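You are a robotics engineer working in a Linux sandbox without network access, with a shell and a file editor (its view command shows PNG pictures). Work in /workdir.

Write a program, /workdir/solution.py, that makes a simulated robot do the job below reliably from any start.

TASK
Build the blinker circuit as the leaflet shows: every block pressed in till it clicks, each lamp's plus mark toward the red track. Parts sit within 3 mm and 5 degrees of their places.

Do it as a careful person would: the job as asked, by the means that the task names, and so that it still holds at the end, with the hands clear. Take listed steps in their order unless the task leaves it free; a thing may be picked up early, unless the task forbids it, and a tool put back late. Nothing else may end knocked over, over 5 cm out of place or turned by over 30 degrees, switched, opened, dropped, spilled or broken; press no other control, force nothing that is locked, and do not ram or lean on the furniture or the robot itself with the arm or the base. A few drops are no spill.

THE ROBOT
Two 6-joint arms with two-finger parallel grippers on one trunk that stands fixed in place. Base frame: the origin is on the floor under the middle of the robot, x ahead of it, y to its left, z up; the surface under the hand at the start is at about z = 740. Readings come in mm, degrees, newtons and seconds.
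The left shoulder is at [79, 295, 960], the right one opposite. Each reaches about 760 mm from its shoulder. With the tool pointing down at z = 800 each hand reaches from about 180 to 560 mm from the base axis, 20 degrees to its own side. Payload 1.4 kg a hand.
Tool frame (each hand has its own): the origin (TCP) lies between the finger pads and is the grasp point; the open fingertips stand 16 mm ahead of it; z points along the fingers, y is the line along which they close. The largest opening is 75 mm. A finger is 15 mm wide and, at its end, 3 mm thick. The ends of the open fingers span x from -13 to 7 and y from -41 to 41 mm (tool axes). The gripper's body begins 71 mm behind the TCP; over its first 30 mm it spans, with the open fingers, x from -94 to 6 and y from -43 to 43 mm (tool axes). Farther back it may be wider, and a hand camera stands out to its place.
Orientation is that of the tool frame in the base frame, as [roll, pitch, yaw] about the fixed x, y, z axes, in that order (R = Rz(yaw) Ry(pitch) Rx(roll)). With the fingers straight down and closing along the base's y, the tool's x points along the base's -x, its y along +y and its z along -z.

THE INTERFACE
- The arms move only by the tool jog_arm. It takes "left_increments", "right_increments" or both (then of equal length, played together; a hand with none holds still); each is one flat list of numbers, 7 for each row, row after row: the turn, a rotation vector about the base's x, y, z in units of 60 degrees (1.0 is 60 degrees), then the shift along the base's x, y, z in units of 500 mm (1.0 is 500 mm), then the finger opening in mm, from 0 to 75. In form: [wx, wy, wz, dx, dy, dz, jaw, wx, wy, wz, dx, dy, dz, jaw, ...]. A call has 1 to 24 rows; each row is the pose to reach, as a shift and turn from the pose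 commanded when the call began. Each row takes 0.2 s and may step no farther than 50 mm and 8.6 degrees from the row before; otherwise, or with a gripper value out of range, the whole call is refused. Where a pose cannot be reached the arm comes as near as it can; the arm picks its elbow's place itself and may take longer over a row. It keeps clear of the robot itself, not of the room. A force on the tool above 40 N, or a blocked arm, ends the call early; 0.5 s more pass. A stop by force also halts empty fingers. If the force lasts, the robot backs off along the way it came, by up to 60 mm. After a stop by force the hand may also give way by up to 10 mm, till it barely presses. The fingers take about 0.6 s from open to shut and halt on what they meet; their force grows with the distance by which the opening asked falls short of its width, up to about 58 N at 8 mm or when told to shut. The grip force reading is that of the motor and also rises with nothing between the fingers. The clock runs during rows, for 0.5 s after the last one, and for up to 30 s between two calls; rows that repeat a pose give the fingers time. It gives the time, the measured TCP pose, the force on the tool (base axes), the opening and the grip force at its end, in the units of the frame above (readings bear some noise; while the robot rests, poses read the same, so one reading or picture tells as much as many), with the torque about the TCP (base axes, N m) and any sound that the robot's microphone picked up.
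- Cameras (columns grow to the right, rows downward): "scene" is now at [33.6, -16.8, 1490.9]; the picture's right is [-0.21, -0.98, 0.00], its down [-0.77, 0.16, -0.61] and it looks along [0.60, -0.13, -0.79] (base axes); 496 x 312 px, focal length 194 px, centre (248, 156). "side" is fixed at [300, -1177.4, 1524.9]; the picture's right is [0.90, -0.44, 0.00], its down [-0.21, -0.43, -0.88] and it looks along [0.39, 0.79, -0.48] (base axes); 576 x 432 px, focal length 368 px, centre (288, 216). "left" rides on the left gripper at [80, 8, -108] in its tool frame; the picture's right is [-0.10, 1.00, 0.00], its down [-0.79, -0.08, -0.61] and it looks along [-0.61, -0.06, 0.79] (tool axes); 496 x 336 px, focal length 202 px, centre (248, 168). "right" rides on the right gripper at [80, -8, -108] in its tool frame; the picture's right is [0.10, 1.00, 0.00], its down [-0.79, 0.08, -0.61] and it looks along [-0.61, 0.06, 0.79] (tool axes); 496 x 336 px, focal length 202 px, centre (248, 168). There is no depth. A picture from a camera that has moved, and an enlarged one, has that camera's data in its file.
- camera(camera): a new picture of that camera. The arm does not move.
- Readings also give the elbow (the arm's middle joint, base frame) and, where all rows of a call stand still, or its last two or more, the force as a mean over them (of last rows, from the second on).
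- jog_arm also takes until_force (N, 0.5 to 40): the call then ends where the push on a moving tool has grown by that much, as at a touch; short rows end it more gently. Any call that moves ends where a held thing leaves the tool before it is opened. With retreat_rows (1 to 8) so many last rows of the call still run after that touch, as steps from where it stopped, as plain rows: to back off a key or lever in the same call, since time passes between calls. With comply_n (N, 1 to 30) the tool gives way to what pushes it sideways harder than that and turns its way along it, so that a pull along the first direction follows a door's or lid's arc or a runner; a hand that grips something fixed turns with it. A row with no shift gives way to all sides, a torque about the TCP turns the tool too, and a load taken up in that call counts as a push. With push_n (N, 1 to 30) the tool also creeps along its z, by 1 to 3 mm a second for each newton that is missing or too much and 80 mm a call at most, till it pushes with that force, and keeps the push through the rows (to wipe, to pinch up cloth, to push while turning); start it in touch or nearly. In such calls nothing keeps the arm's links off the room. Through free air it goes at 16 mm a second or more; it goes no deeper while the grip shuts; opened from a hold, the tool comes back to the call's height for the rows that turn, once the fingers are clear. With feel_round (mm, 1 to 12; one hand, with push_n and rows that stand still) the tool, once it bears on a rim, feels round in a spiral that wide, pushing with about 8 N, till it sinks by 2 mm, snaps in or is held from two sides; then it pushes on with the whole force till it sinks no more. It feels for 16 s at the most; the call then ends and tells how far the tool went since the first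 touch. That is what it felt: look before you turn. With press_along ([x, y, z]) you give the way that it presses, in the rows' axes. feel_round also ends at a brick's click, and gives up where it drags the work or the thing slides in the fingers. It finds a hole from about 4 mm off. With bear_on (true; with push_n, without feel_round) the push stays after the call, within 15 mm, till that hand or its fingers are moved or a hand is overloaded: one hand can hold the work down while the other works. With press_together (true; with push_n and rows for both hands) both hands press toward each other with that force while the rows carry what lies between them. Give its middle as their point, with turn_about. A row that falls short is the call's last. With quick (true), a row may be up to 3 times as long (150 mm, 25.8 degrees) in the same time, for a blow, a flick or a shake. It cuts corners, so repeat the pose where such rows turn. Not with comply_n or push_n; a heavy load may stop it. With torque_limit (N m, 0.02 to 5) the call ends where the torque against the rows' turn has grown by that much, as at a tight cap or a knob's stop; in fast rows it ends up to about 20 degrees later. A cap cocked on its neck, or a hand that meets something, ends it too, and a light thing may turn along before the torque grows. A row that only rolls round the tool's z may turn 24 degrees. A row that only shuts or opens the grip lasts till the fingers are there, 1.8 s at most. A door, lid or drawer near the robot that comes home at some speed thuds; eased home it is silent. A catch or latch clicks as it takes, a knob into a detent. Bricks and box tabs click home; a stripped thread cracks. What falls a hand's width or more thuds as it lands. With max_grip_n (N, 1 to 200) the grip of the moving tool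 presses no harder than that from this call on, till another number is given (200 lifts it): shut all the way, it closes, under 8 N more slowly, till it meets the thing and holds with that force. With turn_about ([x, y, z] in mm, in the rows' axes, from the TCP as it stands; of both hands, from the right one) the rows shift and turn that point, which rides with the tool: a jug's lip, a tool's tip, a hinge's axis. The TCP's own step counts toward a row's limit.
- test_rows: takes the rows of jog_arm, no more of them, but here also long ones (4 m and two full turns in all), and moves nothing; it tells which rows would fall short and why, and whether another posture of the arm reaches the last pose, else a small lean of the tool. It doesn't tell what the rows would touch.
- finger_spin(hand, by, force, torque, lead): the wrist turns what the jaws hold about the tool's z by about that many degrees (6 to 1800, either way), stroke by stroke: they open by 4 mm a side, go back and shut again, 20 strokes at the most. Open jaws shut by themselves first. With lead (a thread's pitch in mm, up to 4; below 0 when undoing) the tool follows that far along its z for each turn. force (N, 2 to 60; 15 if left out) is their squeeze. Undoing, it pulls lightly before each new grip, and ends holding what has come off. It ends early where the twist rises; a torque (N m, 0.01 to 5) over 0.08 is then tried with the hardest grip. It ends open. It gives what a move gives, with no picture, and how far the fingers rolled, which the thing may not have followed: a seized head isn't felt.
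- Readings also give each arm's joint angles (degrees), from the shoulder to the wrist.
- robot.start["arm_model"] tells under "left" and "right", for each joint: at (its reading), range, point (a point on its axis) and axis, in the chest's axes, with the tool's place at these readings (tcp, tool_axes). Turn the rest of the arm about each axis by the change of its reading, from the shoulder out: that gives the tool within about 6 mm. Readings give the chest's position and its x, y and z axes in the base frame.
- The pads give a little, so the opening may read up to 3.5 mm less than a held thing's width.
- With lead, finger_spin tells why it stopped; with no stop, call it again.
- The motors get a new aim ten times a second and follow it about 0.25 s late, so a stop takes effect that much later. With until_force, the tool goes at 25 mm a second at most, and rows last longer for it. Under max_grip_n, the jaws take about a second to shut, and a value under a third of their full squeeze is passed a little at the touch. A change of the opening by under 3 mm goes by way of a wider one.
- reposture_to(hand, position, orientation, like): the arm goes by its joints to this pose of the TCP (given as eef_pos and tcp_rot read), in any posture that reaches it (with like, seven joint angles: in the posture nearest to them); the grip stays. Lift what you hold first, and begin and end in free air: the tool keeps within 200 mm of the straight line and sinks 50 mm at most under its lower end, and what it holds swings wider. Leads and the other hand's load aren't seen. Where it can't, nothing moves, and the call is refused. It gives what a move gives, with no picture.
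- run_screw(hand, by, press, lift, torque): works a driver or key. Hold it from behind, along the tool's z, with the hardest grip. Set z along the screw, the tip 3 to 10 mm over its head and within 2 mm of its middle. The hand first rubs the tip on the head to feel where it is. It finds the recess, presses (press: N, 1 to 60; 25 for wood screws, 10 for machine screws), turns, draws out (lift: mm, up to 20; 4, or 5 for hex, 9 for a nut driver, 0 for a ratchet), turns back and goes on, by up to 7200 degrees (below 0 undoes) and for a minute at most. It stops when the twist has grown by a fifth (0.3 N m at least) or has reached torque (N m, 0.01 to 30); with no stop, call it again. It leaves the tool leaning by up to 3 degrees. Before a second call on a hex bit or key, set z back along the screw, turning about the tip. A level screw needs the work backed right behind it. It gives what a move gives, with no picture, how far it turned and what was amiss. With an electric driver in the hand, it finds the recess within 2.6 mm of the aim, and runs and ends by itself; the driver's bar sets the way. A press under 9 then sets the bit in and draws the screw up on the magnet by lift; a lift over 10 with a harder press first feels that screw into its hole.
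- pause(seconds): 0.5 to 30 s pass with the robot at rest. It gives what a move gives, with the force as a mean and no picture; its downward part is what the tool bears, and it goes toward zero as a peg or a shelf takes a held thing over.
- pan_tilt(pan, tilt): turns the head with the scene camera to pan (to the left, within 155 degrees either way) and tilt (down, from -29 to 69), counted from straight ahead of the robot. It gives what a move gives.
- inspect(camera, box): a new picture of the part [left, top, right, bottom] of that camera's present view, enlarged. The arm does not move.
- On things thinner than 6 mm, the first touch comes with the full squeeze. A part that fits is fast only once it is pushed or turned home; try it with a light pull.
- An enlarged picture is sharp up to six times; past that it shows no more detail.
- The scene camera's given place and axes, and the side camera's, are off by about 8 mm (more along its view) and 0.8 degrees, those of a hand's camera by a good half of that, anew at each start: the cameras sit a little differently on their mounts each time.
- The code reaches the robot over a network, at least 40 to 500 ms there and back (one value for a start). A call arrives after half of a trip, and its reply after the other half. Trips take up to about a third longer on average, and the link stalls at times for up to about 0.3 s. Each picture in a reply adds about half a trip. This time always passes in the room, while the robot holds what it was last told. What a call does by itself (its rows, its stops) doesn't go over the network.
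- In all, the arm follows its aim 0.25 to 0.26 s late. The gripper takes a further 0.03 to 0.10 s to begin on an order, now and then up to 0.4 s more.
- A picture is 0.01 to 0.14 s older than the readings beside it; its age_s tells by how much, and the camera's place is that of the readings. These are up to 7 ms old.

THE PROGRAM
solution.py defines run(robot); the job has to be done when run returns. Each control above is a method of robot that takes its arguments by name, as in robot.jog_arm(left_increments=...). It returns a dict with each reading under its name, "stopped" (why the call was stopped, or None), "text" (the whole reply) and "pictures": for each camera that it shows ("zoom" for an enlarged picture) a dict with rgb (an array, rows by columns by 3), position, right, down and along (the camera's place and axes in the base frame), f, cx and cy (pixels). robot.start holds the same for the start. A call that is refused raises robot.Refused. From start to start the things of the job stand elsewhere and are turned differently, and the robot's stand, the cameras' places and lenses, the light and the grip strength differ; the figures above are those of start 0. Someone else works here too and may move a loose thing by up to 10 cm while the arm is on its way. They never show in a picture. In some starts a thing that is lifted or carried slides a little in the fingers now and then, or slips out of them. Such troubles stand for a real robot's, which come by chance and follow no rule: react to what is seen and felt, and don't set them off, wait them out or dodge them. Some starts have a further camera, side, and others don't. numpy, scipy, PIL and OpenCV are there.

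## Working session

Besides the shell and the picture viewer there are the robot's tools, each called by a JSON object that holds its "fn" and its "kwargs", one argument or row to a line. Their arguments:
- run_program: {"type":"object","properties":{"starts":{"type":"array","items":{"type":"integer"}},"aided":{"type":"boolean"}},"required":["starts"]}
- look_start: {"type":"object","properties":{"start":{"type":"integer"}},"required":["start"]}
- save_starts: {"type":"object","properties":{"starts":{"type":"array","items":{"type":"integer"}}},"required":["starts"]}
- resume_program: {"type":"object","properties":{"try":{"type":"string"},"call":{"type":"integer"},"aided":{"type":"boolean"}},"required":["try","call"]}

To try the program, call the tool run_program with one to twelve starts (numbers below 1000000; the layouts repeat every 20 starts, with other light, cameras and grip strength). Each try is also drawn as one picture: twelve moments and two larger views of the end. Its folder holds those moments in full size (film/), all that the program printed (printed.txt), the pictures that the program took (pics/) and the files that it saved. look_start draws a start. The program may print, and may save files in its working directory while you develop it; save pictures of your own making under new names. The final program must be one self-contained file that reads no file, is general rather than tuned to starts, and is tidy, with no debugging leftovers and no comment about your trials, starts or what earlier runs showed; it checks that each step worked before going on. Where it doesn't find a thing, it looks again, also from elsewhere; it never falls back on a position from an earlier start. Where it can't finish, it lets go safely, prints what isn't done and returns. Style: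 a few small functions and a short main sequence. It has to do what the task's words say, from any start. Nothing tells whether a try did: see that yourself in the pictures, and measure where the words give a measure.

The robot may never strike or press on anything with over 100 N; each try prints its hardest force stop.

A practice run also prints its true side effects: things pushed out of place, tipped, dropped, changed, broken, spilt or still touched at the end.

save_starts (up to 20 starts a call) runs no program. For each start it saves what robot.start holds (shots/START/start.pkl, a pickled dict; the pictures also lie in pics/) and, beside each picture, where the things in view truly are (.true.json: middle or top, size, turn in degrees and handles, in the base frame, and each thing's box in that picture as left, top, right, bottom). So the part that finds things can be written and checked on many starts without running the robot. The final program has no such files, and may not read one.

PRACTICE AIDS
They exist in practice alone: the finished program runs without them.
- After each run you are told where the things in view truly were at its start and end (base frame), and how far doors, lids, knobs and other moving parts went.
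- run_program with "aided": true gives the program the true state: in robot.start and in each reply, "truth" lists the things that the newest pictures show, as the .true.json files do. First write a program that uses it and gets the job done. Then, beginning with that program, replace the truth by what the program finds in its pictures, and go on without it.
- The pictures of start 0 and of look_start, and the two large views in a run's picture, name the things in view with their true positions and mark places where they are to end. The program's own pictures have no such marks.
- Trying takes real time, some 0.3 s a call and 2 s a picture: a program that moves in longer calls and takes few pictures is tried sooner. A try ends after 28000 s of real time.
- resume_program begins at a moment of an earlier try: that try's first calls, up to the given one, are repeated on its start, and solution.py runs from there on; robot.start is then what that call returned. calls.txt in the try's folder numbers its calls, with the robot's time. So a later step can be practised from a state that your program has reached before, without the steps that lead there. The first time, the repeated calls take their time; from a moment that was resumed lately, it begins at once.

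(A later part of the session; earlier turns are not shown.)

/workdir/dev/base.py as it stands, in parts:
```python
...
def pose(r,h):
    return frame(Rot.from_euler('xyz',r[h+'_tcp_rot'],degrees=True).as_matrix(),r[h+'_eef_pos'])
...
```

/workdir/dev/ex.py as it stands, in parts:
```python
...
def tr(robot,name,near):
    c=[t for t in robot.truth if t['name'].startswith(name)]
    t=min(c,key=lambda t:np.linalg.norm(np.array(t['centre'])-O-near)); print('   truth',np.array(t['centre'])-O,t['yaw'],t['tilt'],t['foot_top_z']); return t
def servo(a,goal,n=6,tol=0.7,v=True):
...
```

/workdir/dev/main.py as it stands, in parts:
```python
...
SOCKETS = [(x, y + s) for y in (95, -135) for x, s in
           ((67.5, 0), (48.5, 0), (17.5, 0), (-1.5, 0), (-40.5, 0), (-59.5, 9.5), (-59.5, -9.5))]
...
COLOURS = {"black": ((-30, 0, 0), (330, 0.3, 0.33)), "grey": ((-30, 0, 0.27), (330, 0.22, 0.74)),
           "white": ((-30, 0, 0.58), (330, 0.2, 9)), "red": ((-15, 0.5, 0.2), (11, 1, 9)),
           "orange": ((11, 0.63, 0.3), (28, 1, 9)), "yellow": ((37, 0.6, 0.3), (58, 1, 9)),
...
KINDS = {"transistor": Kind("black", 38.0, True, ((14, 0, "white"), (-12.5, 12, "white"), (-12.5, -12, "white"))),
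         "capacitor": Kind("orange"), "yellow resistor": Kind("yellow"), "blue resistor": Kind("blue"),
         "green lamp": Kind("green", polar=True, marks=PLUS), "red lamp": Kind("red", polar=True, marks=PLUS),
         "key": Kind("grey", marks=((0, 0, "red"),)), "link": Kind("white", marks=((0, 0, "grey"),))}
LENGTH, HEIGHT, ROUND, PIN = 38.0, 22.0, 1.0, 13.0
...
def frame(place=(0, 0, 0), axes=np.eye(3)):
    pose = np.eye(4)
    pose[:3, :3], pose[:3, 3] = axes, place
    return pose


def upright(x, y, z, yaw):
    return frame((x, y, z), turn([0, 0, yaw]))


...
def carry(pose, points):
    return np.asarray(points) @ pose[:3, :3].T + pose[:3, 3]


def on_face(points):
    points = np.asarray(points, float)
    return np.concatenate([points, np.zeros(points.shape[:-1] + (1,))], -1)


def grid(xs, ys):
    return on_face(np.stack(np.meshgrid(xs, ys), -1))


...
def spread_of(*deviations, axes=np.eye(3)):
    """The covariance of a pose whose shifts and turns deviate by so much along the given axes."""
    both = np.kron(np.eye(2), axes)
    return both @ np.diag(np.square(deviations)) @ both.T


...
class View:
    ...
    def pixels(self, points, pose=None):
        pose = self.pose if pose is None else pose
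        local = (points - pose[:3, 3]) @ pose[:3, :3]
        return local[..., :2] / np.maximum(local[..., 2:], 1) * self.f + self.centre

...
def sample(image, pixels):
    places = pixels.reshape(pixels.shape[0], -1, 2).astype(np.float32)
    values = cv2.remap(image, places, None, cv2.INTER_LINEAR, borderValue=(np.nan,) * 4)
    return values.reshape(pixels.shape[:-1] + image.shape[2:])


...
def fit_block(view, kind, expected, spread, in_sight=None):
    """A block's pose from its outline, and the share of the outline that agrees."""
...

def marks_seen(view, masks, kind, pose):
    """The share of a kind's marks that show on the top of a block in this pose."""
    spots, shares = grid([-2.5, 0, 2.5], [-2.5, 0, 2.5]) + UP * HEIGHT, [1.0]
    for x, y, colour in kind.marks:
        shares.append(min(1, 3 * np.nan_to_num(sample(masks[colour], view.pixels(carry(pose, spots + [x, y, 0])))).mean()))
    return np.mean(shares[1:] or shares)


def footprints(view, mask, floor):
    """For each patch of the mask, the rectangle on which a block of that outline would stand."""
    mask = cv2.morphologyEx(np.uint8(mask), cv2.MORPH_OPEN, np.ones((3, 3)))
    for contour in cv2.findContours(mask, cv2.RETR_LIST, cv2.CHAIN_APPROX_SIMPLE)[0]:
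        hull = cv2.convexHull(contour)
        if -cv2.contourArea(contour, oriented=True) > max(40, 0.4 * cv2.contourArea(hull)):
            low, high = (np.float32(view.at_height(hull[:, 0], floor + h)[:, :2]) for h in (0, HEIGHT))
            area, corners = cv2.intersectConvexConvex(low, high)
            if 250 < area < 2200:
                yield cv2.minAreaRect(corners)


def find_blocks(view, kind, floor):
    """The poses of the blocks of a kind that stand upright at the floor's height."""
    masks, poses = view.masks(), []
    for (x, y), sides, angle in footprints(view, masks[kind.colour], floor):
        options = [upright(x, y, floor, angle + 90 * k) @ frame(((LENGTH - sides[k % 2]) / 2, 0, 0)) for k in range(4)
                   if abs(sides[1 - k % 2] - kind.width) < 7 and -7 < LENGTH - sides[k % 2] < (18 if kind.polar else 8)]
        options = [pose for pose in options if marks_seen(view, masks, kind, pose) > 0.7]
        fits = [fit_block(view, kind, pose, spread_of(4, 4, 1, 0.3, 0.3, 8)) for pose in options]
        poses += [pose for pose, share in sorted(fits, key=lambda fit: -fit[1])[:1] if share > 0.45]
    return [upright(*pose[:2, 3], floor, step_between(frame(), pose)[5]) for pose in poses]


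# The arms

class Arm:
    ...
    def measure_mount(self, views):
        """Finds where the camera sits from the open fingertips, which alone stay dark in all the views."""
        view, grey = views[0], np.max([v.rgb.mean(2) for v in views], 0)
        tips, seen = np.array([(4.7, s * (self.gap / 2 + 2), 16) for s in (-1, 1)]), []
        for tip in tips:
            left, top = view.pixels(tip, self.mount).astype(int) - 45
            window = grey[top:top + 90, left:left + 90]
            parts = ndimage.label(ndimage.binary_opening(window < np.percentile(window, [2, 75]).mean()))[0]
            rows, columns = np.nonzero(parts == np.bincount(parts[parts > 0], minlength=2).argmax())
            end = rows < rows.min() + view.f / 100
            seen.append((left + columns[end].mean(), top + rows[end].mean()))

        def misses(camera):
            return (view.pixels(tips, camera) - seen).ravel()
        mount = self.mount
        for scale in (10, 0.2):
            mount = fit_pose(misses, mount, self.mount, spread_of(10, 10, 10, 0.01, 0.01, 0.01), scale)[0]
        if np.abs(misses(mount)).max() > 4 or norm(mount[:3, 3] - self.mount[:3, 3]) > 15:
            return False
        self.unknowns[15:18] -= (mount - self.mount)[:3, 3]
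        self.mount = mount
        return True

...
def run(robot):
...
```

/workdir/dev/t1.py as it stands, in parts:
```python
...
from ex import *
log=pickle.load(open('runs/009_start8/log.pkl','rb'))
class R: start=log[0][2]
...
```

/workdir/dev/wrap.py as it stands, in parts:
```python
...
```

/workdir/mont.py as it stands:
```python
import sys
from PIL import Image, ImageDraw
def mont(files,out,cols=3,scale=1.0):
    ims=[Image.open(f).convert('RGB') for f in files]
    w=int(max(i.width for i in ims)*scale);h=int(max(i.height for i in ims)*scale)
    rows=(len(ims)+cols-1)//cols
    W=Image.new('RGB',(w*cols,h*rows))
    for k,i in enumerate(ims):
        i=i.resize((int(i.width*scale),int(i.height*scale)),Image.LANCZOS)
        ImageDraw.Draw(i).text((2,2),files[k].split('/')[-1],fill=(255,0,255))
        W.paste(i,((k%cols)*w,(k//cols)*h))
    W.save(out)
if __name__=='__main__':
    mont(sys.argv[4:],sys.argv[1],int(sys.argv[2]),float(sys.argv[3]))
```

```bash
        change = np.r_[0, 0, 0, np.linalg.solve(slope, miss[[0, 1, 2, 5]] * [1, 1, 0, abs(miss[5]) > 0.8])[1:]]
        arm.settle(arm.q + change, np.abs(change) > 0.06)
    return landing(arm, held, goal)[0]


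def enter(arm, held, goal):
    """Lowers the pins into their sockets. Tells whether they went in."""
    q = line_up(arm, held, goal)
    swing = np.linspace(arm.aim + SHOULDER * arm.FRICTION * 0.7, arm.aim + SHOULDER * (q - arm.aim + arm.FRICTION + 0.25), 6)
    deeper = np.linspace(swing[-1], arm.aim_for(raised(goal, 5) @ inv(held)), 5)
    arm.jog(*swing, *deeper[1:], hold=1)
    return (arm.tool() @ held)[2, 3] < PIN - 4


def put(arm, block, held, goal, press):
    """Carries the block to the goal and sets it into the sockets; if asked, presses it till it clicks."""
    arm.move(raised(goal, CLEAR) @ inv(held), raised(goal, 36) @ inv(held), hold=2)
    sight_panel(arm)
    held = see_held(arm, block.kind, held, spread_of(2, 1.5, 0.8, 0.8, 1, 0.8, axes=goal[:3, :3]))
    for _ in range(6):
        if enter(arm, held, goal):
            break
        sight_panel(arm)
        pose = arm.tool() @ held
        held = see_held(arm, block.kind, inv(arm.tool()) @ raised(pose, PIN - pose[2, 3]), spread_of(3, 3, 0.1, 1, 1, 1))
        arm.move(raised(goal, 26) @ inv(held))
    else:
        raise Trouble("the pins didn't find their sockets")
    heard, start = "", arm.q
    for push in (5, 10, 16) if press else (1,):
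        heard = arm.jog(arm.aim_for(goal @ inv(held), push, start), pace=0.1, hold=1)
        if "snap" in heard:
            break
    block.pose = goal
    arm.jog(arm.q, hold=1)
    arm.jog(arm.aim, jaw=grip_width(block.kind, held) + 14, hold=1)
    arm.move(raised(arm.tool(), 25), pace=0.3)
    arm.move(raised(arm.tool(), CLEAR - 25))
    return "snap" in heard


def run(robot):
    arms, blocks = [Arm(robot, side) for side in ("left", "right")], []
    arms[1].rest()
    for arm in arms:
        find_panel(arm)
        calibrate(arm)
        blocks += survey(arm, (-35, 268))
        arm.rest()
    busy = None
    for name, x, y, yaw in LEAFLET:
        for _ in range(2):
            block, arm, grip, goal, last = plan(arms, [b for b in blocks if b.kind is KINDS[name]], upright(x, y, 0, yaw))
            if busy not in (None, arm):
                busy.rest()
            busy = arm
            if put(arm, block, pick(arm, block, grip), goal, last) or last:
                blocks.remove(block)
                break
    busy.rest()
E
python3 - <<'E'
import re
s=open('/workdir/dev/main.py').read()
s=s.replace('''def fit_panel(view, expected, spread):
    """The camera's pose over the panel, its covariance, and the marks of the drawing that agree with it."""
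    pose = expected
''','''def fit_panel(view, expected, spread, guess=None):
    """The camera's pose over the panel, its covariance, and the marks of the drawing that agree with it."""
    pose = expected if guess is None else guess
''')
open('/workdir/dev/main.py','w').write(s)
E
cat > dev/wrap.py <<'E'
"dev harness: logs every call and traces main's steps into trace.txt"
import sys,pickle,time,traceback,os
sys.path.insert(0,'/workdir/dev')
import numpy as np, cv2, main as M
np.set_printoptions(precision=2,suppress=True,linewidth=220)
class Rec:
    def __init__(s,robot): s.r=robot; s.start=robot.start; s.Refused=robot.Refused; s.log=[('start',{},robot.start)]; s.truth=robot.start.get('truth'); s.t=0
    def __getattr__(s,n):
        def f(**kw):
            r=getattr(s.r,n)(**kw); s.log.append((n,kw,r)); s.t=r.get('t',s.t)
            if r.get('truth'): s.truth=r['truth']
            odd=[l for l in r['text'].split('\n') if not l.startswith(('left_','right_','left j','right j','chest','head','t:','stops so'))] if n not in('camera','inspect') else []
            if odd: T('!!',odd)
            return r
        return f
R=None; F=None; LINES=[]
def T(*a):
    l=f'{len(R.log)-1:3d} {R.t:5.0f} '+' '.join(str(x) for x in a); F.write(l+'\n'); F.flush(); LINES.append(l)
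def p6(P): return M.step_between(np.eye(4),P)
def kname(k): return [n for n,v in M.KINDS.items() if v is k][0]
def draw(view,kind,pose,exp=None,S=1):
    im=view.rgb[...,::-1].astype(np.uint8).copy()
    for P,c in((exp,(255,200,0)),(pose,(255,0,255))):
        if P is None: continue
        pts=M.outline(kind,M.carry(M.inv(P),view.pose[:3,3]))[0]
        for u in view.pixels(M.carry(P,pts)): cv2.circle(im,tuple(map(int,np.clip(u*16,-1e5,1e5))),14,c,-1,16,4)
    pins=[(-9.5,0,-13),(9.5,0,-13)] if kind.width<30 else [(9.5,0,-13),(-9.5,9.5,-13),(-9.5,-9.5,-13)]
    for u in view.pixels(M.carry(pose,np.array(pins))): cv2.drawMarker(im,tuple(map(int,np.clip(u+.5,-9999,9999))),(0,255,0),cv2.MARKER_CROSS,5)
    return im
def hook(obj,name,after=None,before=None):
    f=getattr(obj,name,None)
    if f is None: return
    def g(*a,**k):
        b=before(*a,**k) if before else None
        try: r=f(*a,**k)
        except M.Trouble as e:
            if not getattr(e,'seen',0): e.seen=1; T('TROUBLE in',name,':',e)
            raise
        if after: after(r,b,*a,**k)
        return r
    setattr(obj,name,g)
FITS=[]
def install():
    last={}
    hook(M,'fit_panel',lambda r,b,*a,**k:last.update(marks=len(r[2])))
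    hook(M.Arm,'sight',lambda r,b,s,v,*a,**k:T(' sight',s.side[0],r,last['marks'],M.step_between(b,v.pose),v.white.round()),lambda s,v,*a,**k:v.pose.copy())
    hook(M.Arm,'locate',lambda r,b,s,*a:T(' locate',s.side[0],r,last['marks'],p6(s.base)))
    hook(M.Arm,'measure_mount',lambda r,b,s,*a:T(' mount',s.side[0],r,s.mount[:3,3]))
    hook(M,'survey',lambda r,b,*a:T('survey',[(kname(x.kind),p6(x.pose)[[0,1,5]].round(1).tolist()) for x in r]))
    hook(M,'plan',lambda r,b,*a:T('PLAN',kname(r[0].kind),r[1].side,'grip',round(np.degrees(np.arctan2(-r[2][0,1],r[2][1,1]))),'to',p6(r[3])[[0,1,5]],r[4:]))
    hook(M,'look_again',lambda r,b,arm,blk,*a:T(' look',r,None if blk.pose is None else M.step_between(b,blk.pose)),lambda arm,blk,*a:blk.pose)
    hook(M,'pick',lambda r,b,arm,blk,grip,*a:T(' picked',arm.gap,M.step_between(M.inv(grip),r)))
    def fb(r,b,view,kind,exp,spread,in_sight=None,*a,**k):
        last.update(fit=(view,kind,r[0],exp),share=r[1])
    hook(M,'fit_block',fb)
    def sh(r,b,arm,kind,held,*a,**k):
        cv2.imwrite(f'held{len(R.log)-1:03d}.png',draw(*last['fit'])); T(' held',round(last['share'],2),M.step_between(arm.tool()@held,arm.tool()@r),'at',p6(arm.tool()@r))
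    hook(M,'see_held',sh)
    hook(M,'line_up',lambda r,b,arm,held,goal,*a:T(' lined',len(R.log)-b,M.landing(arm,held,goal)[1],'h',(arm.tool()@held)[2,3].round(1)),lambda *a:len(R.log))
    hook(M,'enter',lambda r,b,arm,held,goal,*a:T(' enter',r,M.step_between(goal,arm.tool()@held),arm.reply[arm.side+'_contact_force']))
    hook(M,'put',lambda r,b,*a:T(' put',r))
    hook(M.Arm,'jog')
    try:
        import extra; extra.install(M,sys.modules[__name__])
    except ImportError: pass
def run(robot):
    global R,F
    R=Rec(robot); F=open('trace.txt','w'); install()
    try: M.run(R)
    except Exception: T(traceback.format_exc()[-700:]); print(LINES[-1][-300:])
    finally: pickle.dump(R.log,open('log.pkl','wb'))
    print('snaps',sum('snap' in str(r.get('heard','')) for n,k,r in R.log),'misses',sum('enter False' in l for l in LINES),'troubles',sum('TROUBLE' in l for l in LINES))
E
cat > solution.py <<'E'
import sys; sys.path.insert(0,'/workdir/dev')
from wrap import run
E
python3 -c "
import sys; sys.path.insert(0,'dev')
import main as M, numpy as np
print(M.hand_pose((0,0,0),0,20).round(2))
import core; print(core.hand_pose((0,0,0),0,20).round(2))
import cv2
m=np.zeros((20,20),np.uint8); m[3:15,3:15]=1; m[6:10,6:10]=0
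print([cv2.contourArea(c,oriented=True) for c in cv2.findContours(m,cv2.RETR_LIST,cv2.CHAIN_APPROX_SIMPLE)[0]])
"
```

```text
[[-0.94  0.    0.34  0.  ]
 [ 0.    1.    0.    0.  ]
 [-0.34  0.   -0.94  0.  ]
 [ 0.    0.    0.    1.  ]]
[[-0.94  0.    0.34  0.  ]
 [ 0.    1.    0.    0.  ]
 [-0.34  0.   -0.94  0.  ]
 [ 0.    0.    0.    1.  ]]
[23.0, -121.0]
```

```bash
cd /workdir && python3 - <<'E'
s=open('/workdir/dev/main.py').read()
s=s.replace('''        self.unknowns[15:18] -= (mount - self.mount)[:3, 3]
        self.mount = mount
''','''        self.mount, self.covariance = mount, np.diag(self.SPREAD ** 2)
''')
open('/workdir/dev/main.py','w').write(s)
E
```

```text
(no output)
```

{"fn": "run_program", "kwargs": {
  "starts": [8],
  "aided": true
}}

```text
start 8: the program ran to its end; ended at 84 s after 60 calls; force stops 0; side effects: none; picture: runs/016_start8/film.png
truly, at the start (base frame, mm): transistor block middle [496.0, 215.0, 774.0], turned -90.0 degrees; transistor block middle [336.0, -321.0, 774.0], turned 0.0 degrees; capacitor block middle [336.0, 215.0, 776.0], turned -90.0 degrees; capacitor block middle [496.0, -321.0, 776.0], turned -90.0 degrees; yellow resistor block middle [416.0, -255.0, 773.0], turned -90.0 degrees; yellow resistor block middle [336.0, 281.0, 773.0], turned 0.0 degrees; blue resistor block middle [416.0, 281.0, 773.0], turned -90.0 degrees; blue resistor block middle [496.0, -255.0, 773.0], turned 0.0 degrees; red lamp block middle [416.0, -321.0, 776.0], turned -90.0 degrees; green lamp block middle [416.0, 215.0, 776.0], turned 0.0 degrees; key block middle [336.0, -255.0, 774.0], turned -90.0 degrees; bridge block middle [496.0, 281.0, 770.0], turned -90.0 degrees; knurled nut middle [519.0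, -445.0, 757.0], turned 180.0 degrees; socket panel middle [426.0, -20.0, 762.0], turned -90.0 degrees; blue work board middle [416.0, -20.0, 753.0], turned -90.0 degrees; red banana plug middle [520.0, 360.0, 746.0], turned 94.0 degrees
truly, at the end (base frame, mm): transistor block middle [496.0, 215.0, 774.0], turned -90.0 degrees; transistor block middle [376.0, 75.0, 782.0], turned -90.0 degrees; capacitor block middle [336.0, 215.0, 776.0], turned -90.0 degrees; yellow resistor block middle [336.0, 281.0, 773.0], turned 0.0 degrees; blue resistor block middle [416.0, 281.0, 773.0], turned -90.0 degrees; green lamp block middle [416.0, 215.0, 776.0], turned 0.0 degrees; bridge block middle [496.0, 281.0, 770.0], turned -90.0 degrees; socket panel middle [426.0, -20.0, 762.0], turned -90.0 degrees; blue work board middle [416.0, -20.0, 753.0], turned -90.0 degrees; red banana plug middle [520.0, 360.0, 746.0], turned 94.0 degrees; red banana plug middle [520.0, 400.0, 746.0], turned 117.0 degrees; yellow banana plug middle [520.0, 424.0, 746.0], turned -95.0 degrees; yellow banana plug middle [520.0, 464.0, 746.0], turned 91.0 degrees; black banana plug middle [520.0, 488.0, 746.0], turned 112.0 degrees; black banana plug middle [520.0, 528.0, 746.0], turned 91.0 degrees; blinker leaflet middle [711.0, -84.0, 873.0], turned -97.0 degrees
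^^
  File "/workdir/dev/wrap.py", line 35, in g
    try: r=f(*a,**k)
           ~^^^^^^^^
  File "/workdir/dev/main.py", line 618, in plan
    goals = [target] if blocks[0].kind.polar else [target, target @ upright(0, 0, 0, 180)]
                        ~~~~~~^^^
IndexError: list index out of range

snaps 1 misses 0 troubles 0
```

```bash
cd /workdir; grep -v '^ \|^Trace' runs/016_start8/trace.txt | cut -c1-260; cd runs/016_start8; Z=$(ls pics/*zoom.png); echo $Z; python3 ../../mont.py ../../pics/m.png 3 1 $(echo $Z | cut -d' ' -f4,8,9) held*.png
```

```text
IndexError: list index out of range

pics/006_zoom.png pics/008_zoom.png pics/010_zoom.png pics/021_zoom.png pics/027_zoom.png pics/030_zoom.png pics/032_zoom.png pics/042_zoom.png pics/047_zoom.png pics/058_zoom.png
```

View /workdir/pics/m.png

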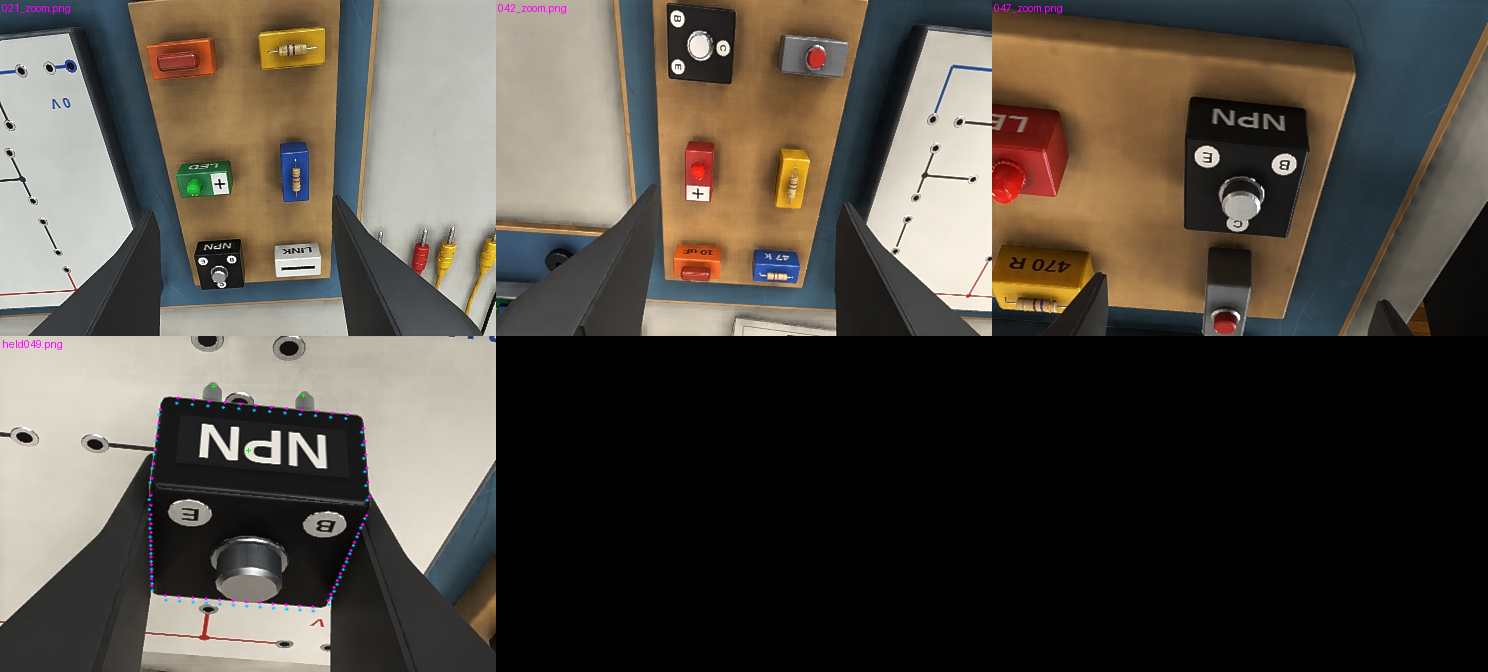

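```bash
cd /workdir && grep  '^ *[0-9]' runs/016_start8/trace.txt | cut -c1-300
```

```text
  3     3  sight l True 245 [-0.07 -0.04 -8.17  3.56 -1.1   0.  ] [212. 216. 212.]
  3     3  locate l True 245 [-430.02   32.23 -770.      0.      0.     -1.8 ]
  9    11  mount l True [  80.42   13.55 -105.53]
 11    14  sight l True 235 [ 1.76 -3.8   1.09  0.02 -0.42 -0.15] [191. 194. 190.]
 13    17  sight l True 258 [ 0.54 -1.03  1.08  0.73  0.7   0.04] [200. 204. 200.]
 15    20  sight l True 256 [-0.7  -0.05  0.53 -0.47 -0.15  0.08] [224. 226. 222.]
 17    22  sight l True 235 [ 1.52 -0.08 -0.67 -0.14 -0.25 -0.07] [204. 207. 202.]
 18    22 survey [('capacitor', [-89.9, 235.3, 90.4]), ('blue resistor', [-9.5, 301.3, 180.0]), ('green lamp', [-9.4, 235.2, 89.9])]
 21    26  sight r True 252 [-0.1   0.01 -9.78 -0.55 -2.05 -0.  ] [240. 232. 219.]
 21    26  locate r True 252 [-424.6    19.2  -770.      0.     -0.      0.29]
 27    34  mount r True [  75.74   -9.32 -104.81]
 29    37  sight r True 206 [-5.88  2.79  3.76 -0.44 -0.15 -0.16] [219. 213. 201.]
 31    40  sight r True 246 [ 1.62 -0.77  0.62  0.22  0.49  0.06] [248. 241. 227.]
 33    43  sight r True 268 [-0.47  0.14 -0.12  0.09 -0.19 -0.16] [241. 233. 220.]
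 35    45  sight r True 237 [ 0.36  1.24 -1.01  0.1  -0.1   0.22] [245. 237. 223.]
 36    45 survey [('transistor', [-89.9, -301.1, 89.9])]
 37    47 PLAN transistor right grip 0 to [-50.  95.   0.] (True,)
 39    51  sight r True 113 [-0.12  0.02  0.    0.08  0.18  0.13] [229. 224. 212.]
 40    51  look True [0.13 2.85 0.   0.   0.   0.17]
 46    58  picked 37.1 [-1.35  0.   -1.19  0.   -0.2  -0.  ]
 48    62  sight r True 198 [-0.79  0.4  -0.21 -0.2   0.14  0.03] [238. 231. 217.]
 49    62  held 0.95 [-0.99 -0.07 -0.43 -0.33  0.59 -0.81] at [-54.38  97.06  33.3   -0.16   1.69   0.35]
 51    65  sight r True 186 [-0.09  0.74  0.07 -0.02  0.02  0.02] [229. 222. 209.]
 54    74  lined 5 [ -0.01   0.44 -12.3   -0.21  -0.32   0.12] h 16.5
 55    77  enter True [ 1.31 -0.31  6.32  0.32 -0.07 -0.09] [-0.3, -1.4, 1.5]
 56    79 !! ['heard: snap']
 60    84  put True
 60    84 Traceback (most recent call last):
```

```bash
cd /workdir && cat > dev/extra.py <<'E'
import pickle, copy
VIEWS=[]
def install(M,W):
    seen=set()
    def keep(r,b,view,kind,floor,*a,**k):
        if id(view) not in seen or not VIEWS or VIEWS[-1][2] is not view: VIEWS.append(('find',len(W.R.log)-1,view,W.kname(kind),floor)); seen.add(id(view))
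    W.hook(M,'find_blocks',keep)
    def keep2(r,b,view,kind,exp,spread,in_sight=None,*a,**k):
        if in_sight: VIEWS.append(('held',len(W.R.log)-1,view,W.kname(kind),exp,r[0]))
    W.hook(M,'fit_block',keep2)
def save(): pickle.dump(VIEWS,open('views.pkl','wb'))
E
sed -i "s/    finally: pickle.dump(R.log,open('log.pkl','wb'))/    finally:\n        import extra; extra.save()\n        if not getattr(robot,'replay',0): pickle.dump(R.log,open('log.pkl','wb'))/" dev/wrap.py
cat > dev/replay.py <<'E'
import sys,os,pickle; sys.path.insert(0,'/workdir/dev')
import wrap
os.chdir(sys.argv[1]); log=pickle.load(open('log.pkl','rb'))
class Fake:
    replay=1; start=log[0][2]; Refused=type('Refused',(Exception,),{}); i=0
    def __getattr__(s,n):
        def f(**kw):
            s.i+=1; assert log[s.i][0]==n,(s.i,n,log[s.i][0]); return log[s.i][2]
        return f
wrap.run(Fake())
E
python3 dev/replay.py runs/016_start8 | tail -1; cat > dev/t2.py <<'E'
import sys,pickle; sys.path.insert(0,'/workdir/dev')
from main import *
import wrap
V=[v for v in pickle.load(open(sys.argv[1]+'/views.pkl','rb')) if v[0]=='find'][:2]; ims=[]
for _,i,view,_,floor in V:
    masks=view.masks(); im=np.zeros(view.rgb.shape,np.uint8)
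    for n,c in dict(black=(90,0,90),grey=(120,120,120),white=(255,255,255),red=(0,0,255),orange=(0,128,255),yellow=(0,255,255),green=(0,200,0),blue=(255,0,0)).items(): im[masks[n]>0]=c
    ims.append(im)
    for name,kind in KINDS.items():
        for (x,y),sides,ang in footprints(view,masks[kind.colour],floor):
            o=[upright(x, y, floor, ang + 90 * k) @ frame(((LENGTH - sides[k % 2]) / 2, 0, 0)) for k in range(4)]
            print(i,name,np.round([x,y,*sides,ang],1),[round(marks_seen(view,masks,kind,p),2) for p in o],[round(fit_block(view,kind,p,spread_of(4,4,1,.3,.3,8))[1],2) for p in o])
cv2.imwrite('pics/m.png',np.hstack(ims))
E
python3 dev/t2.py runs/016_start8 | sed 's/np.float[0-9]*//g'
```

```text
snaps 1 misses 0 troubles 0
18 transistor [ 69.7 235.1  34.4  35.3  88.1] [(0.33), (0.0), (0.33), (1.0)] [(0.42), (0.4), (0.12), (0.45)]
18 capacitor [-90.4 235.3  37.7  19.9  89.4] [(1.0), (1.0), (1.0), (1.0)] [(0.57), (0.17), (0.48), (0.15)]
18 yellow resistor [-90.5 301.3  38.6  19.5  89.8] [(1.0), (1.0), (1.0), (1.0)] [(0.3), (0.13), (0.39), (0.13)]
18 blue resistor [-10.1 301.   17.1  35.4  89.6] [(1.0), (1.0), (1.0), (1.0)] [(0.11), (0.48), (0.28), (0.41)]
18 green lamp [ -9.8 234.7  35.4  16.8  88.8] [(1.0), (0.0), (0.0), (0.0)] [(0.48), (0.13), (0.11), (0.22)]
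18 link [ 69.9 301.2  17.5  36.9   0.4] [(0.34), (0.44), (0.0), (0.44)] [(0.15), (0.26), (0.17), (0.28)]
36 transistor [ -90.4 -300.7   36.4   37.    89.8] [(1.0), (0.33), (0.0), (0.33)] [(0.62), (0.63), (0.58), (0.58)]
36 capacitor [  68.9 -300.7   19.1   38.2    0.3] [(1.0), (1.0), (1.0), (1.0)] [(0.15), (0.24), (0.07), (0.24)]
36 yellow resistor [  -9.9 -234.1   37.9   18.2    0.7] [(1.0), (1.0), (1.0), (1.0)] [(0.37), (0.09), (0.26), (0.17)]
36 blue resistor [  69.6 -234.6   14.9   34.9    1.8] [(1.0), (1.0), (1.0), (1.0)] [(0.13), (0.2), (0.09), (0.26)]
36 red lamp [ -16.  -300.8   17.7   23.9   89.8] [(0.0), (0.0), (0.0), (1.0)] [(0.17), (0.33), (0.09), (0.2)]
36 key [ 134.1 -223.1   16.   106.7    4.1] [(0.0), (0.0), (0.0), (0.0)] [(0.07), (0.13), (0.0), (0.02)]
36 key [ -90.3 -233.9   35.2   19.3   89.9] [(1.0), (0.0), (1.0), (0.0)] [(0.28), (0.11), (0.35), (0.11)]
36 link [ 135.7 -280.7   20.9  140.6    4.1] [(0.0), (0.0), (0.0), (0.0)] [(0.09), (0.04), (0.04), (0.04)]
```

View /workdir/pics/m.png

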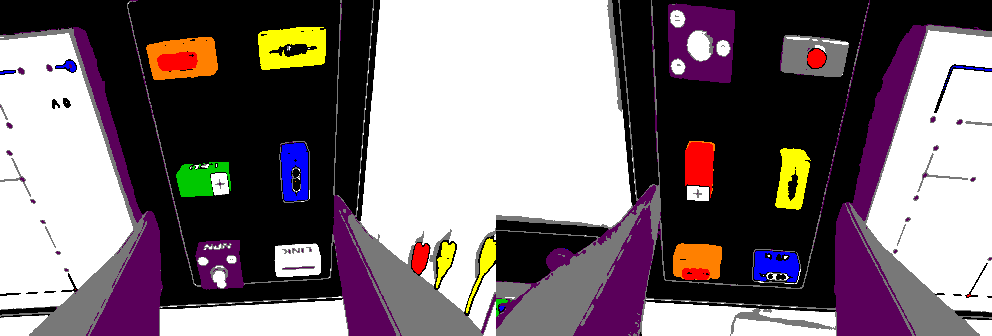

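```bash
cd /workdir && python3 - <<'E'
s=open('/workdir/dev/main.py').read()
a=s.index('def marks_seen'); b=s.index('def footprints')
s=s[:a]+'''def marks_seen(view, masks, kind, pose):
    """How much of its least visible mark shows on the top of a block in this pose."""
    spots = grid([-2.5, 0, 2.5], [-2.5, 0, 2.5])
    return min((np.nan_to_num(sample(masks[colour], view.pixels(carry(pose, spots + [x, y, HEIGHT])))).mean()
                for x, y, colour in kind.marks), default=1)


'''+s[b:]
a=s.index('        options = [upright(x, y, floor, angle'); b=s.index('# The arms')
s=s[:a]+'''        options = [upright(x, y, floor, angle + 90 * k) @ frame((max(0, 18 - sides[k % 2] / 2), 0, 0)) for k in range(4)
                   if abs(sides[1 - k % 2] - kind.width) < 7 and -7 < LENGTH - sides[k % 2] < (18 if kind.polar else 8)]
        best = max(options, key=lambda pose: marks_seen(view, masks, kind, pose), default=None)
        if best is not None and marks_seen(view, masks, kind, best) > 0.12:
            poses.append(best)
    return poses


'''+s[b:]
s=s.replace('''"white": ((-30, 0, 0.58), (330, 0.2, 9)),''','''"white": ((-30, 0, 0.58), (330, 0.2, 9)), "dark": ((-30, 0, 0), (330, 1, 0.65)),
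          ''')
s=s.replace('marks=((0, 0, "grey"),)','marks=((0, 0, "dark"),)')
open('/workdir/dev/main.py','w').write(s)
E
python3 dev/replay.py runs/016_start8 >/dev/null; grep survey runs/016_start8/trace.txt | cut -c1-400
```

```text
 18    22 survey [('transistor', [70.0, 235.0, -1.9]), ('capacitor', [-90.4, 235.3, 89.4]), ('yellow resistor', [-90.5, 301.3, 89.8]), ('blue resistor', [-10.4, 301.0, 179.6]), ('green lamp', [-9.8, 235.0, 88.8]), ('link', [69.9, 301.2, 90.4])]
 36    45 survey [('transistor', [-90.4, -300.7, 89.8]), ('capacitor', [68.9, -300.7, 90.3]), ('yellow resistor', [-9.9, -234.1, 0.7]), ('blue resistor', [69.6, -234.0, 91.8]), ('red lamp', [-10.0, -300.8, -0.2]), ('key', [-90.3, -233.5, 89.9])]
```

{"fn": "run_program", "kwargs": {
  "starts": [8,13],
  "aided": true
}}

```text
start 8: the program ran to its end; ended at 391 s after 238 calls; force stops 0; side effects: bl c1 is still touched; picture: runs/017_start8/film.png
truly, at the start (base frame, mm): transistor block middle [496.0, 215.0, 774.0], turned -90.0 degrees; transistor block middle [336.0, -321.0, 774.0], turned 0.0 degrees; capacitor block middle [336.0, 215.0, 776.0], turned -90.0 degrees; capacitor block middle [496.0, -321.0, 776.0], turned -90.0 degrees; yellow resistor block middle [416.0, -255.0, 773.0], turned -90.0 degrees; yellow resistor block middle [336.0, 281.0, 773.0], turned 0.0 degrees; blue resistor block middle [416.0, 281.0, 773.0], turned -90.0 degrees; blue resistor block middle [496.0, -255.0, 773.0], turned 0.0 degrees; red lamp block middle [416.0, -321.0, 776.0], turned -90.0 degrees; green lamp block middle [416.0, 215.0, 776.0], turned 0.0 degrees; key block middle [336.0, -255.0, 774.0], turned -90.0 degrees; bridge block middle [496.0,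 281.0, 770.0], turned -90.0 degrees; knurled nut middle [519.0, -445.0, 757.0], turned 180.0 degrees; socket panel middle [426.0, -20.0, 762.0], turned -90.0 degrees; blue work board middle [416.0, -20.0, 753.0], turned -90.0 degrees; red banana plug middle [520.0, 360.0, 746.0], turned 94.0 degrees
truly, at the end (base frame, mm): transistor block middle [376.0, 75.0, 782.0], turned -90.0 degrees; transistor block middle [376.0, -155.0, 782.0], turned -88.0 degrees; capacitor block middle [404.0, 32.0, 802.0], turned -89.0 degrees; capacitor block middle [406.0, -108.0, 784.0], turned 90.0 degrees; yellow resistor block middle [416.0, -255.0, 773.0], turned -90.0 degrees; yellow resistor block middle [336.0, 281.0, 773.0], turned 0.0 degrees; blue resistor block middle [416.0, 281.0, 773.0], turned -90.0 degrees; blue resistor block middle [496.0, -255.0, 773.0], turned 0.0 degrees; red lamp block middle [416.0, -321.0, 776.0], turned -90.0 degrees; green lamp block middle [416.0, 215.0, 776.0], turned 0.0 degrees; key block middle [336.0, -255.0, 774.0], turned -90.0 degrees; bridge block middle [496.0, 281.0, 770.0], turned -90.0 degrees; socket panel middle [426.0, -20.0, 762.0], turned -90.0 degrees; blue work board middle [416.0, -20.0, 753.0], turned -90.0 degrees; knurled nut middle [519.0, -445.0, 757.0], turned 180.0 degrees; blinker leaflet middle [711.0, -84.0, 873.0], turned -97.0 degrees

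       ~~~^^^^^^^^^^^^^^^^^^^^^^^^^^^^^^^^^^^^^^^^^^^^^^^^
  File "/workdir/dev/wrap.py", line 35, in g
    try: r=f(*a,**k)
           ~^^^^^^^^
  File "/workdir/dev/main.py", line 720, in put
    raise Trouble("the pins didn't find their sockets")
main.Trouble: the pins didn't find their sockets

snaps 3 misses 12 troubles 1

start 13: the program ran to its end; ended at 335 s after 171 calls; force stops 0; side effects: bl c2 is still touched; picture: runs/017_start13/film.png
truly, at the start (base frame, mm): transistor block middle [496.0, 215.0, 774.0], turned -90.0 degrees; transistor block middle [336.0, -321.0, 774.0], turned 0.0 degrees; capacitor block middle [336.0, 215.0, 776.0], turned -90.0 degrees; capacitor block middle [496.0, -321.0, 776.0], turned -90.0 degrees; yellow resistor block middle [416.0, -255.0, 773.0], turned -90.0 degrees; yellow resistor block middle [336.0, 281.0, 773.0], turned 0.0 degrees; blue resistor block middle [416.0, 281.0, 773.0], turned -90.0 degrees; blue resistor block middle [496.0, -255.0, 773.0], turned 0.0 degrees; red lamp block middle [416.0, -321.0, 776.0], turned -90.0 degrees; green lamp block middle [416.0, 215.0, 776.0], turned 0.0 degrees; key block middle [336.0, -255.0, 774.0], turned -90.0 degrees; bridge block middle [496.0, 281.0, 770.0], turned -90.0 degrees; knurled nut middle [519.0, -445.0, 757.0], turned 180.0 degrees; black banana plug middle [520.0, 488.0, 746.0], turned 112.0 degrees; black banana plug middle [520.0, 528.0, 746.0], turned 91.0 degrees; yellow banana plug middle [520.0, 464.0, 746.0], turned 91.0 degrees
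truly, at the end (base frame, mm): transistor block middle [376.0, 75.0, 782.0], turned -90.0 degrees; transistor block middle [376.0, -155.0, 782.0], turned -90.0 degrees; capacitor block middle [336.0, 215.0, 776.0], turned -90.0 degrees; capacitor block middle [404.0, -109.0, 804.0], turned 88.0 degrees; yellow resistor block middle [416.0, -255.0, 773.0], turned -90.0 degrees; yellow resistor block middle [336.0, 281.0, 773.0], turned 0.0 degrees; blue resistor block middle [416.0, 281.0, 773.0], turned -90.0 degrees; blue resistor block middle [496.0, -255.0, 773.0], turned 0.0 degrees; red lamp block middle [416.0, -321.0, 776.0], turned -90.0 degrees; green lamp block middle [416.0, 215.0, 776.0], turned 0.0 degrees; key block middle [336.0, -255.0, 774.0], turned -90.0 degrees; bridge block middle [496.0, 281.0, 770.0], turned -90.0 degrees; socket panel middle [426.0, -20.0, 762.0], turned -90.0 degrees; blue work board middle [416.0, -20.0, 753.0], turned -90.0 degrees; red banana plug middle [520.0, 360.0, 746.0], turned 94.0 degrees; red banana plug middle [520.0, 400.0, 746.0], turned 117.0 degrees

       ~~~^^^^^^^^^^^^^^^^^^^^^^^^^^^^^^^^^^^^^^^^^^^^^^^^
  File "/workdir/dev/wrap.py", line 35, in g
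    try: r=f(*a,**k)
           ~^^^^^^^^
  File "/workdir/dev/main.py", line 720, in put
    raise Trouble("the pins didn't find their sockets")
main.Trouble: the pins didn't find their sockets

snaps 2 misses 7 troubles 1
```

```bash
cd /workdir; grep  '^ *[0-9]' runs/017_start8/trace.txt | sed -n '18,100p' | cut -c1-170 | sed 's/  */ /g; s/\[[0-9]*\. [0-9]*\. [0-9]*\.\]$//'
```

```text
 39 49 sight l True 66 [-0.48 0.22 -0.23 -0.1 -0. 0.12] 
 40 49 look True [ 0.47 -0.22 0. 0. 0. 1.07]
 46 57 picked 37.1 [ 0.32 0. 0.66 0. 0.07 -0. ]
 48 59 sight l True 210 [-0.41 -1.57 -0.22 0.05 0.09 -0.25] 
 49 59 held 0.9 [ 0.63 0.03 0.02 0.24 0.58 -0.05] at [-52.91 93.99 33.76 -0.09 1.95 -1.41]
 51 62 sight l True 186 [ 0.83 0.16 -0.12 0.02 -0.01 0.13] 
 55 74 lined 6 [ 0.25 0.21 -12.3 0.66 -0.08 -0.13] h 16.8
 56 77 enter True [ 1.01 -0.01 5.26 -0.23 -0.02 0.19] [-0.8, 1.8, 1.5]
 57 79 !! ['heard: snap']
 61 83 put True
 61 83 PLAN transistor right grip 0 to [ -50. -135. 0.] (True,)
 64 89 sight r True 113 [ 0.21 -0.15 -0.36 0.18 0.12 0.06] 
 65 89 look True [ 0.18 -0.16 0. 0. 0. 0.79]
 71 97 picked 37.0 [-0.17 0. -1.33 -0. -0.04 -0. ]
 73 100 sight r True 174 [ 0.38 0.8 0.43 -0.01 0.05 0.01] 
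 74 100 held 0.92 [ 1.64 -0.03 -0.96 -0.26 0.67 -0.32] at [ -51.51 -134.53 32.69 0.11 1.93 0.68]
 76 104 sight r True 162 [ 0.21 0.36 0.04 0. 0.01 -0.02] 
 77 107 lined 3 [ -0.25 0.17 -12.3 -0.05 -0.05 -0.08] h 16.0
 78 110 enter False [ 0.05 -0.19 11.72 0.01 0.06 0.08] [-1.1, -1.1, 8.7]
 79 110 sight r True 159 [-0.1 -0.04 0.12 0.01 0.01 0.01] 
 80 110 held 0.76 [-1.89 -0.63 -0.09 -0.36 1.95 -0.65] at [ -52.11 -135.58 12.93 -0.38 2.03 -0.5 ]
 83 114 sight r True 161 [ 0.21 0.31 0.07 -0.02 0.02 0.02] 
 85 120 lined 4 [ -0.33 -0.07 -12.3 0.39 0.24 -0.17] h 16.2
 86 122 enter False [ 1.23 -0.03 13.33 -0.17 -0.41 0.11] [-2.3, 1.4, 10.4]
 87 122 sight r True 158 [-0.15 -0.02 -0.04 -0.03 -0.03 0.02] 
 88 122 held 0.92 [ 0.5 -0.19 -0.12 -0.74 -0.34 -1.36] at [ -48.86 -134.84 12.9 -1. -0.76 -1.16]
 91 126 sight r True 159 [ 0.24 0.14 0.13 0.02 0. -0.04] 
 97 144 lined 8 [ 1.61 0.74 -12.3 -0.18 -0.51 -0.19] h 15.7
 98 146 enter False [-0.58 -0.4 12.62 0.12 0.19 0.21] [-1.5, -1.7, 10.9]
 99 146 sight r True 159 [-0.12 0.32 0.13 0.01 0.03 0.01] 
100 146 held 0.84 [-0.49 -0.24 -0.1 -0.46 0.32 -0.55] at [ -50.95 -135. 12.42 -0.32 0.36 -0.28]
103 150 sight r True 161 [ 0.36 -0.25 -0.04 -0.02 -0. -0.07] 
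104 154 lined 3 [ 0.18 0. -12.3 -0.38 -0.38 -0.22] h 15.8
105 156 enter False [ 0.65 0.31 13.38 -0.19 -0.23 0.36] [-2.0, -0.6, 9.8]
106 156 sight r True 158 [-0.22 0.07 -0.06 0.04 0.02 0.03] 
107 156 held 0.86 [ 0.7 0.27 -0.06 0.48 -0.55 0.54] at [ -49.16 -134.09 12.86 0.33 -0.76 0.97]
110 160 sight r True 161 [ 0.31 -0.09 0.25 0.02 -0.01 -0.05] 
116 178 lined 8 [ 0.86 -0.18 -12.3 -0.16 -0.18 -0.84] h 14.4
117 180 enter False [-0.33 0.72 12.99 0.27 -0.01 0.45] [-2.5, -1.1, 9.8]
118 180 sight r True 162 [-0.18 0.07 0.11 0.01 0.02 0.02] 
119 180 held 0.89 [-0.07 0.05 -0.09 0.1 0.1 -0.02] at [ -50.99 -133.95 12.94 0.34 0.09 0.47]
122 185 sight r True 161 [ 0.28 -0.15 -0.02 -0.02 0.02 -0.05] 
124 190 lined 4 [ -0.05 0.16 -12.3 0.17 -0.08 -0.29] h 15.9
125 193 enter True [ 0.67 -1.24 7.24 -0.36 0.02 -0.31] [1.0, -1.0, 4.2]
126 195 !! ['heard: snap']
130 200 put True
130 200 PLAN capacitor right grip 180 to [-20. -88. -90.] (True,)
132 203 sight r False 0 [0. 0. 0. 0. 0. 0.] 
133 203 look True [ 1.84 -2.36 0. 0. 0. -2. ]
139 211 picked 18.1 [ 0.95 0. 1.52 0. -0.09 0. ]
141 216 sight r True 221 [ 0.14 -0.66 -0.21 -0.18 -0.03 -0.14] 
142 216 held 0.86 [-0.26 0.85 -0.07 -0.16 0.16 -0.13] at [ -34.82 -85.07 42.8 -8.84 9.13 -106. ]
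144 220 sight r True 180 [-0.08 0.03 0.2 -0.06 0.03 -0.07] 
150 237 lined 8 [ -0.39 -0.3 -12.3 -0.33 -0.04 0.45] h 16.1
151 240 enter False [-0.12 0.22 11.55 0.26 0.1 -0.38] [1.2, -0.4, 7.3]
152 240 sight r True 176 [-0.12 0.13 0.08 -0.03 0.05 -0.02] 
153 240 held 0.48 [ 0.46 -1.57 -0.01 0.38 0.06 0.05] at [-19.49 -89.09 13. 0.2 0.69 -90.27]
156 244 sight r True 182 [ 0.13 -0.42 0.02 -0.01 -0.04 -0.02] 
161 258 lined 7 [ 0.01 0.05 -12.3 0.11 0.11 0.05] h 18.6
162 261 enter True [ 0.16 0. 5.4 0. -0.3 -0.02] [0.9, -0.6, 1.6]
163 263 !! ['heard: snap']
167 267 put True
167 267 PLAN capacitor left grip 180 to [-20. 48. 90.] (True,)
170 274 sight l True 137 [ 0.74 0.36 -1.06 0.05 0.29 0.07] 
171 274 look True [ 1.02 -0.49 0. 0. 0. 0.93]
177 282 picked 18.2 [-0.99 0. -0.97 0. -0.02 0. ]
179 284 sight l True 195 [ 0.67 0.11 0.19 0.07 -0.01 -0.06] 
180 284 held 0.76 [-0.3 -1.02 -1.08 0.15 0.09 -0.24] at [-19.3 46.18 33.7 -0.13 0.4 88.92]
182 288 sight l True 174 [ 0.43 1.33 -0.18 0.05 -0. 0.14] 
183 291 lined 3 [ -0.23 -0.15 -12.3 0.69 -0.19 -0.44] h 18.4
184 294 enter False [-0.09 0.41 10.75 -0.4 0.14 0.3 ] [-3.5, 2.6, 4.9]
185 294 sight l True 173 [-0.34 -0.64 0.56 -0.03 -0.01 -0.03] 
186 294 held 0.5 [-0.21 1.49 -0.01 -0.43 0.89 -0.46] at [-20.18 49.11 12.99 -0.05 1.51 89.88]
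189 298 sight l True 178 [-0.27 -1.13 -0.08 0.04 0.02 -0.17] 
189 298 lined 2 [ 0.25 -0.03 -12.3 -0.19 0.07 0.03] h 14.2
190 301 enter False [-0.59 -1.72 12.37 0.14 -0.27 -0.24] [-1.7, 1.0, 4.5]
191 301 sight l True 176 [ 0.54 0.86 0.31 -0.02 -0.06 0.08] 
192 301 held 0.52 [-0.22 -0.06 -0.01 -0.33 0.73 -0.88] at [-19.5 46.88 13.01 -0.08 0.56 89.05]
195 305 sight l True 177 [-0.37 -0.47 -0.28 0.03 0.06 -0.04] 
201 322 lined 8 [ 0.46 -0.1 -12.3 0.29 0.1 0. ] h 14.8
202 325 enter False [ 0.01 -0.25 12.3 -0.32 -0.24 -0.01] [-2.9, 1.8, 4.5]
203 325 sight l True 174 [ 0.24 0.4 0.58 -0.05 -0.01 0.07] 
204 325 held 0.61 [-0.04 -0.02 -0.01 -0.1 0.33 0.1 ] at [-18.98 48.13 12.99 -0.51 0.49 90.27]
```

```bash
cd /workdir && cat > dev/t3.py <<'E'
import sys,pickle; sys.path.insert(0,'/workdir/dev')
from main import *
import wrap
np.set_printoptions(precision=2,suppress=True)
d=sys.argv[1]; want=list(map(int,sys.argv[2:])); log=pickle.load(open(d+'/log.pkl','rb')); ims=[]
for _,i,view,name,exp,pose in [v for v in pickle.load(open(d+'/views.pkl','rb')) if v[0]=='held']:
    if i not in want: continue
    im=wrap.draw(view,KINDS[name],pose)
    for u in view.pixels(on_face(SOCKETS)): cv2.drawMarker(im,tuple(map(int,np.clip(u+.5,-9999,9999))),(0,0,255),cv2.MARKER_CROSS,5)
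    t=min([t for t in log[i][2].get('truth',[]) if name.split()[0].replace('link','bridge') in t['name'] and 'block' in t['name']],key=lambda t:norm(np.array(t['centre'])-[426,-20,774]-pose[:3,3]),default=None)
    if t: print(i,np.array(t['centre'])[:2]-[426,-20],t['foot_top_z'][0]-761,t['yaw'],t['tilt'],'est',wrap.p6(pose))
    im=cv2.resize(im[:200,110:390],None,fx=1.7,fy=1.7,interpolation=cv2.INTER_CUBIC); cv2.putText(im,str(i),(3,14),0,.5,(255,0,255)); ims.append(im)
ims+=[ims[0]*0]*(-len(ims)%3)
cv2.imwrite('pics/m.png',np.vstack([np.hstack(ims[k:k+3]) for k in range(0,len(ims),3)]))
E
python3 dev/t3.py runs/017_start8 80 88 100 107 119 153 186 192 204
```

```text
Traceback (most recent call last):
  File "/workdir/dev/t3.py", line 5, in <module>
    d=sys.argv[1]; want=list(map(int,sys.argv[2:])); log=pickle.load(open(d+'/log.pkl','rb')); ims=[]
                                                                     ~~~~^^^^^^^^^^^^^^^^^^^
FileNotFoundError: [Errno 2] No such file or directory: 'runs/017_start8/log.pkl'
```

View /workdir/pics/m.png

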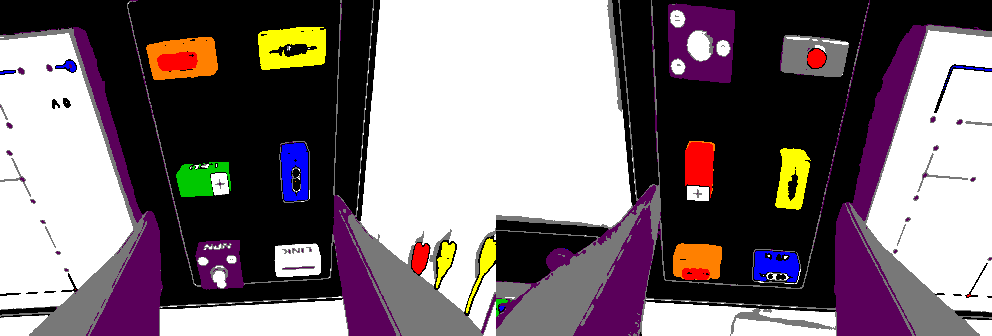

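```bash
cd /workdir && sed -i "s/if not getattr(robot,'replay',0)/if type(robot).__name__!='Fake'/" dev/wrap.py && sed -i "s/log=pickle.load(open(d+'\/log.pkl','rb'))/import os; log=pickle.load(open(d+'\/log.pkl','rb')) if os.path.exists(d+'\/log.pkl') else [(0,0,{})]*9999/" dev/t3.py && python3 dev/t3.py runs/017_start8 80 88 100 107 119 153 186 192 204
```

```text
(no output)
```

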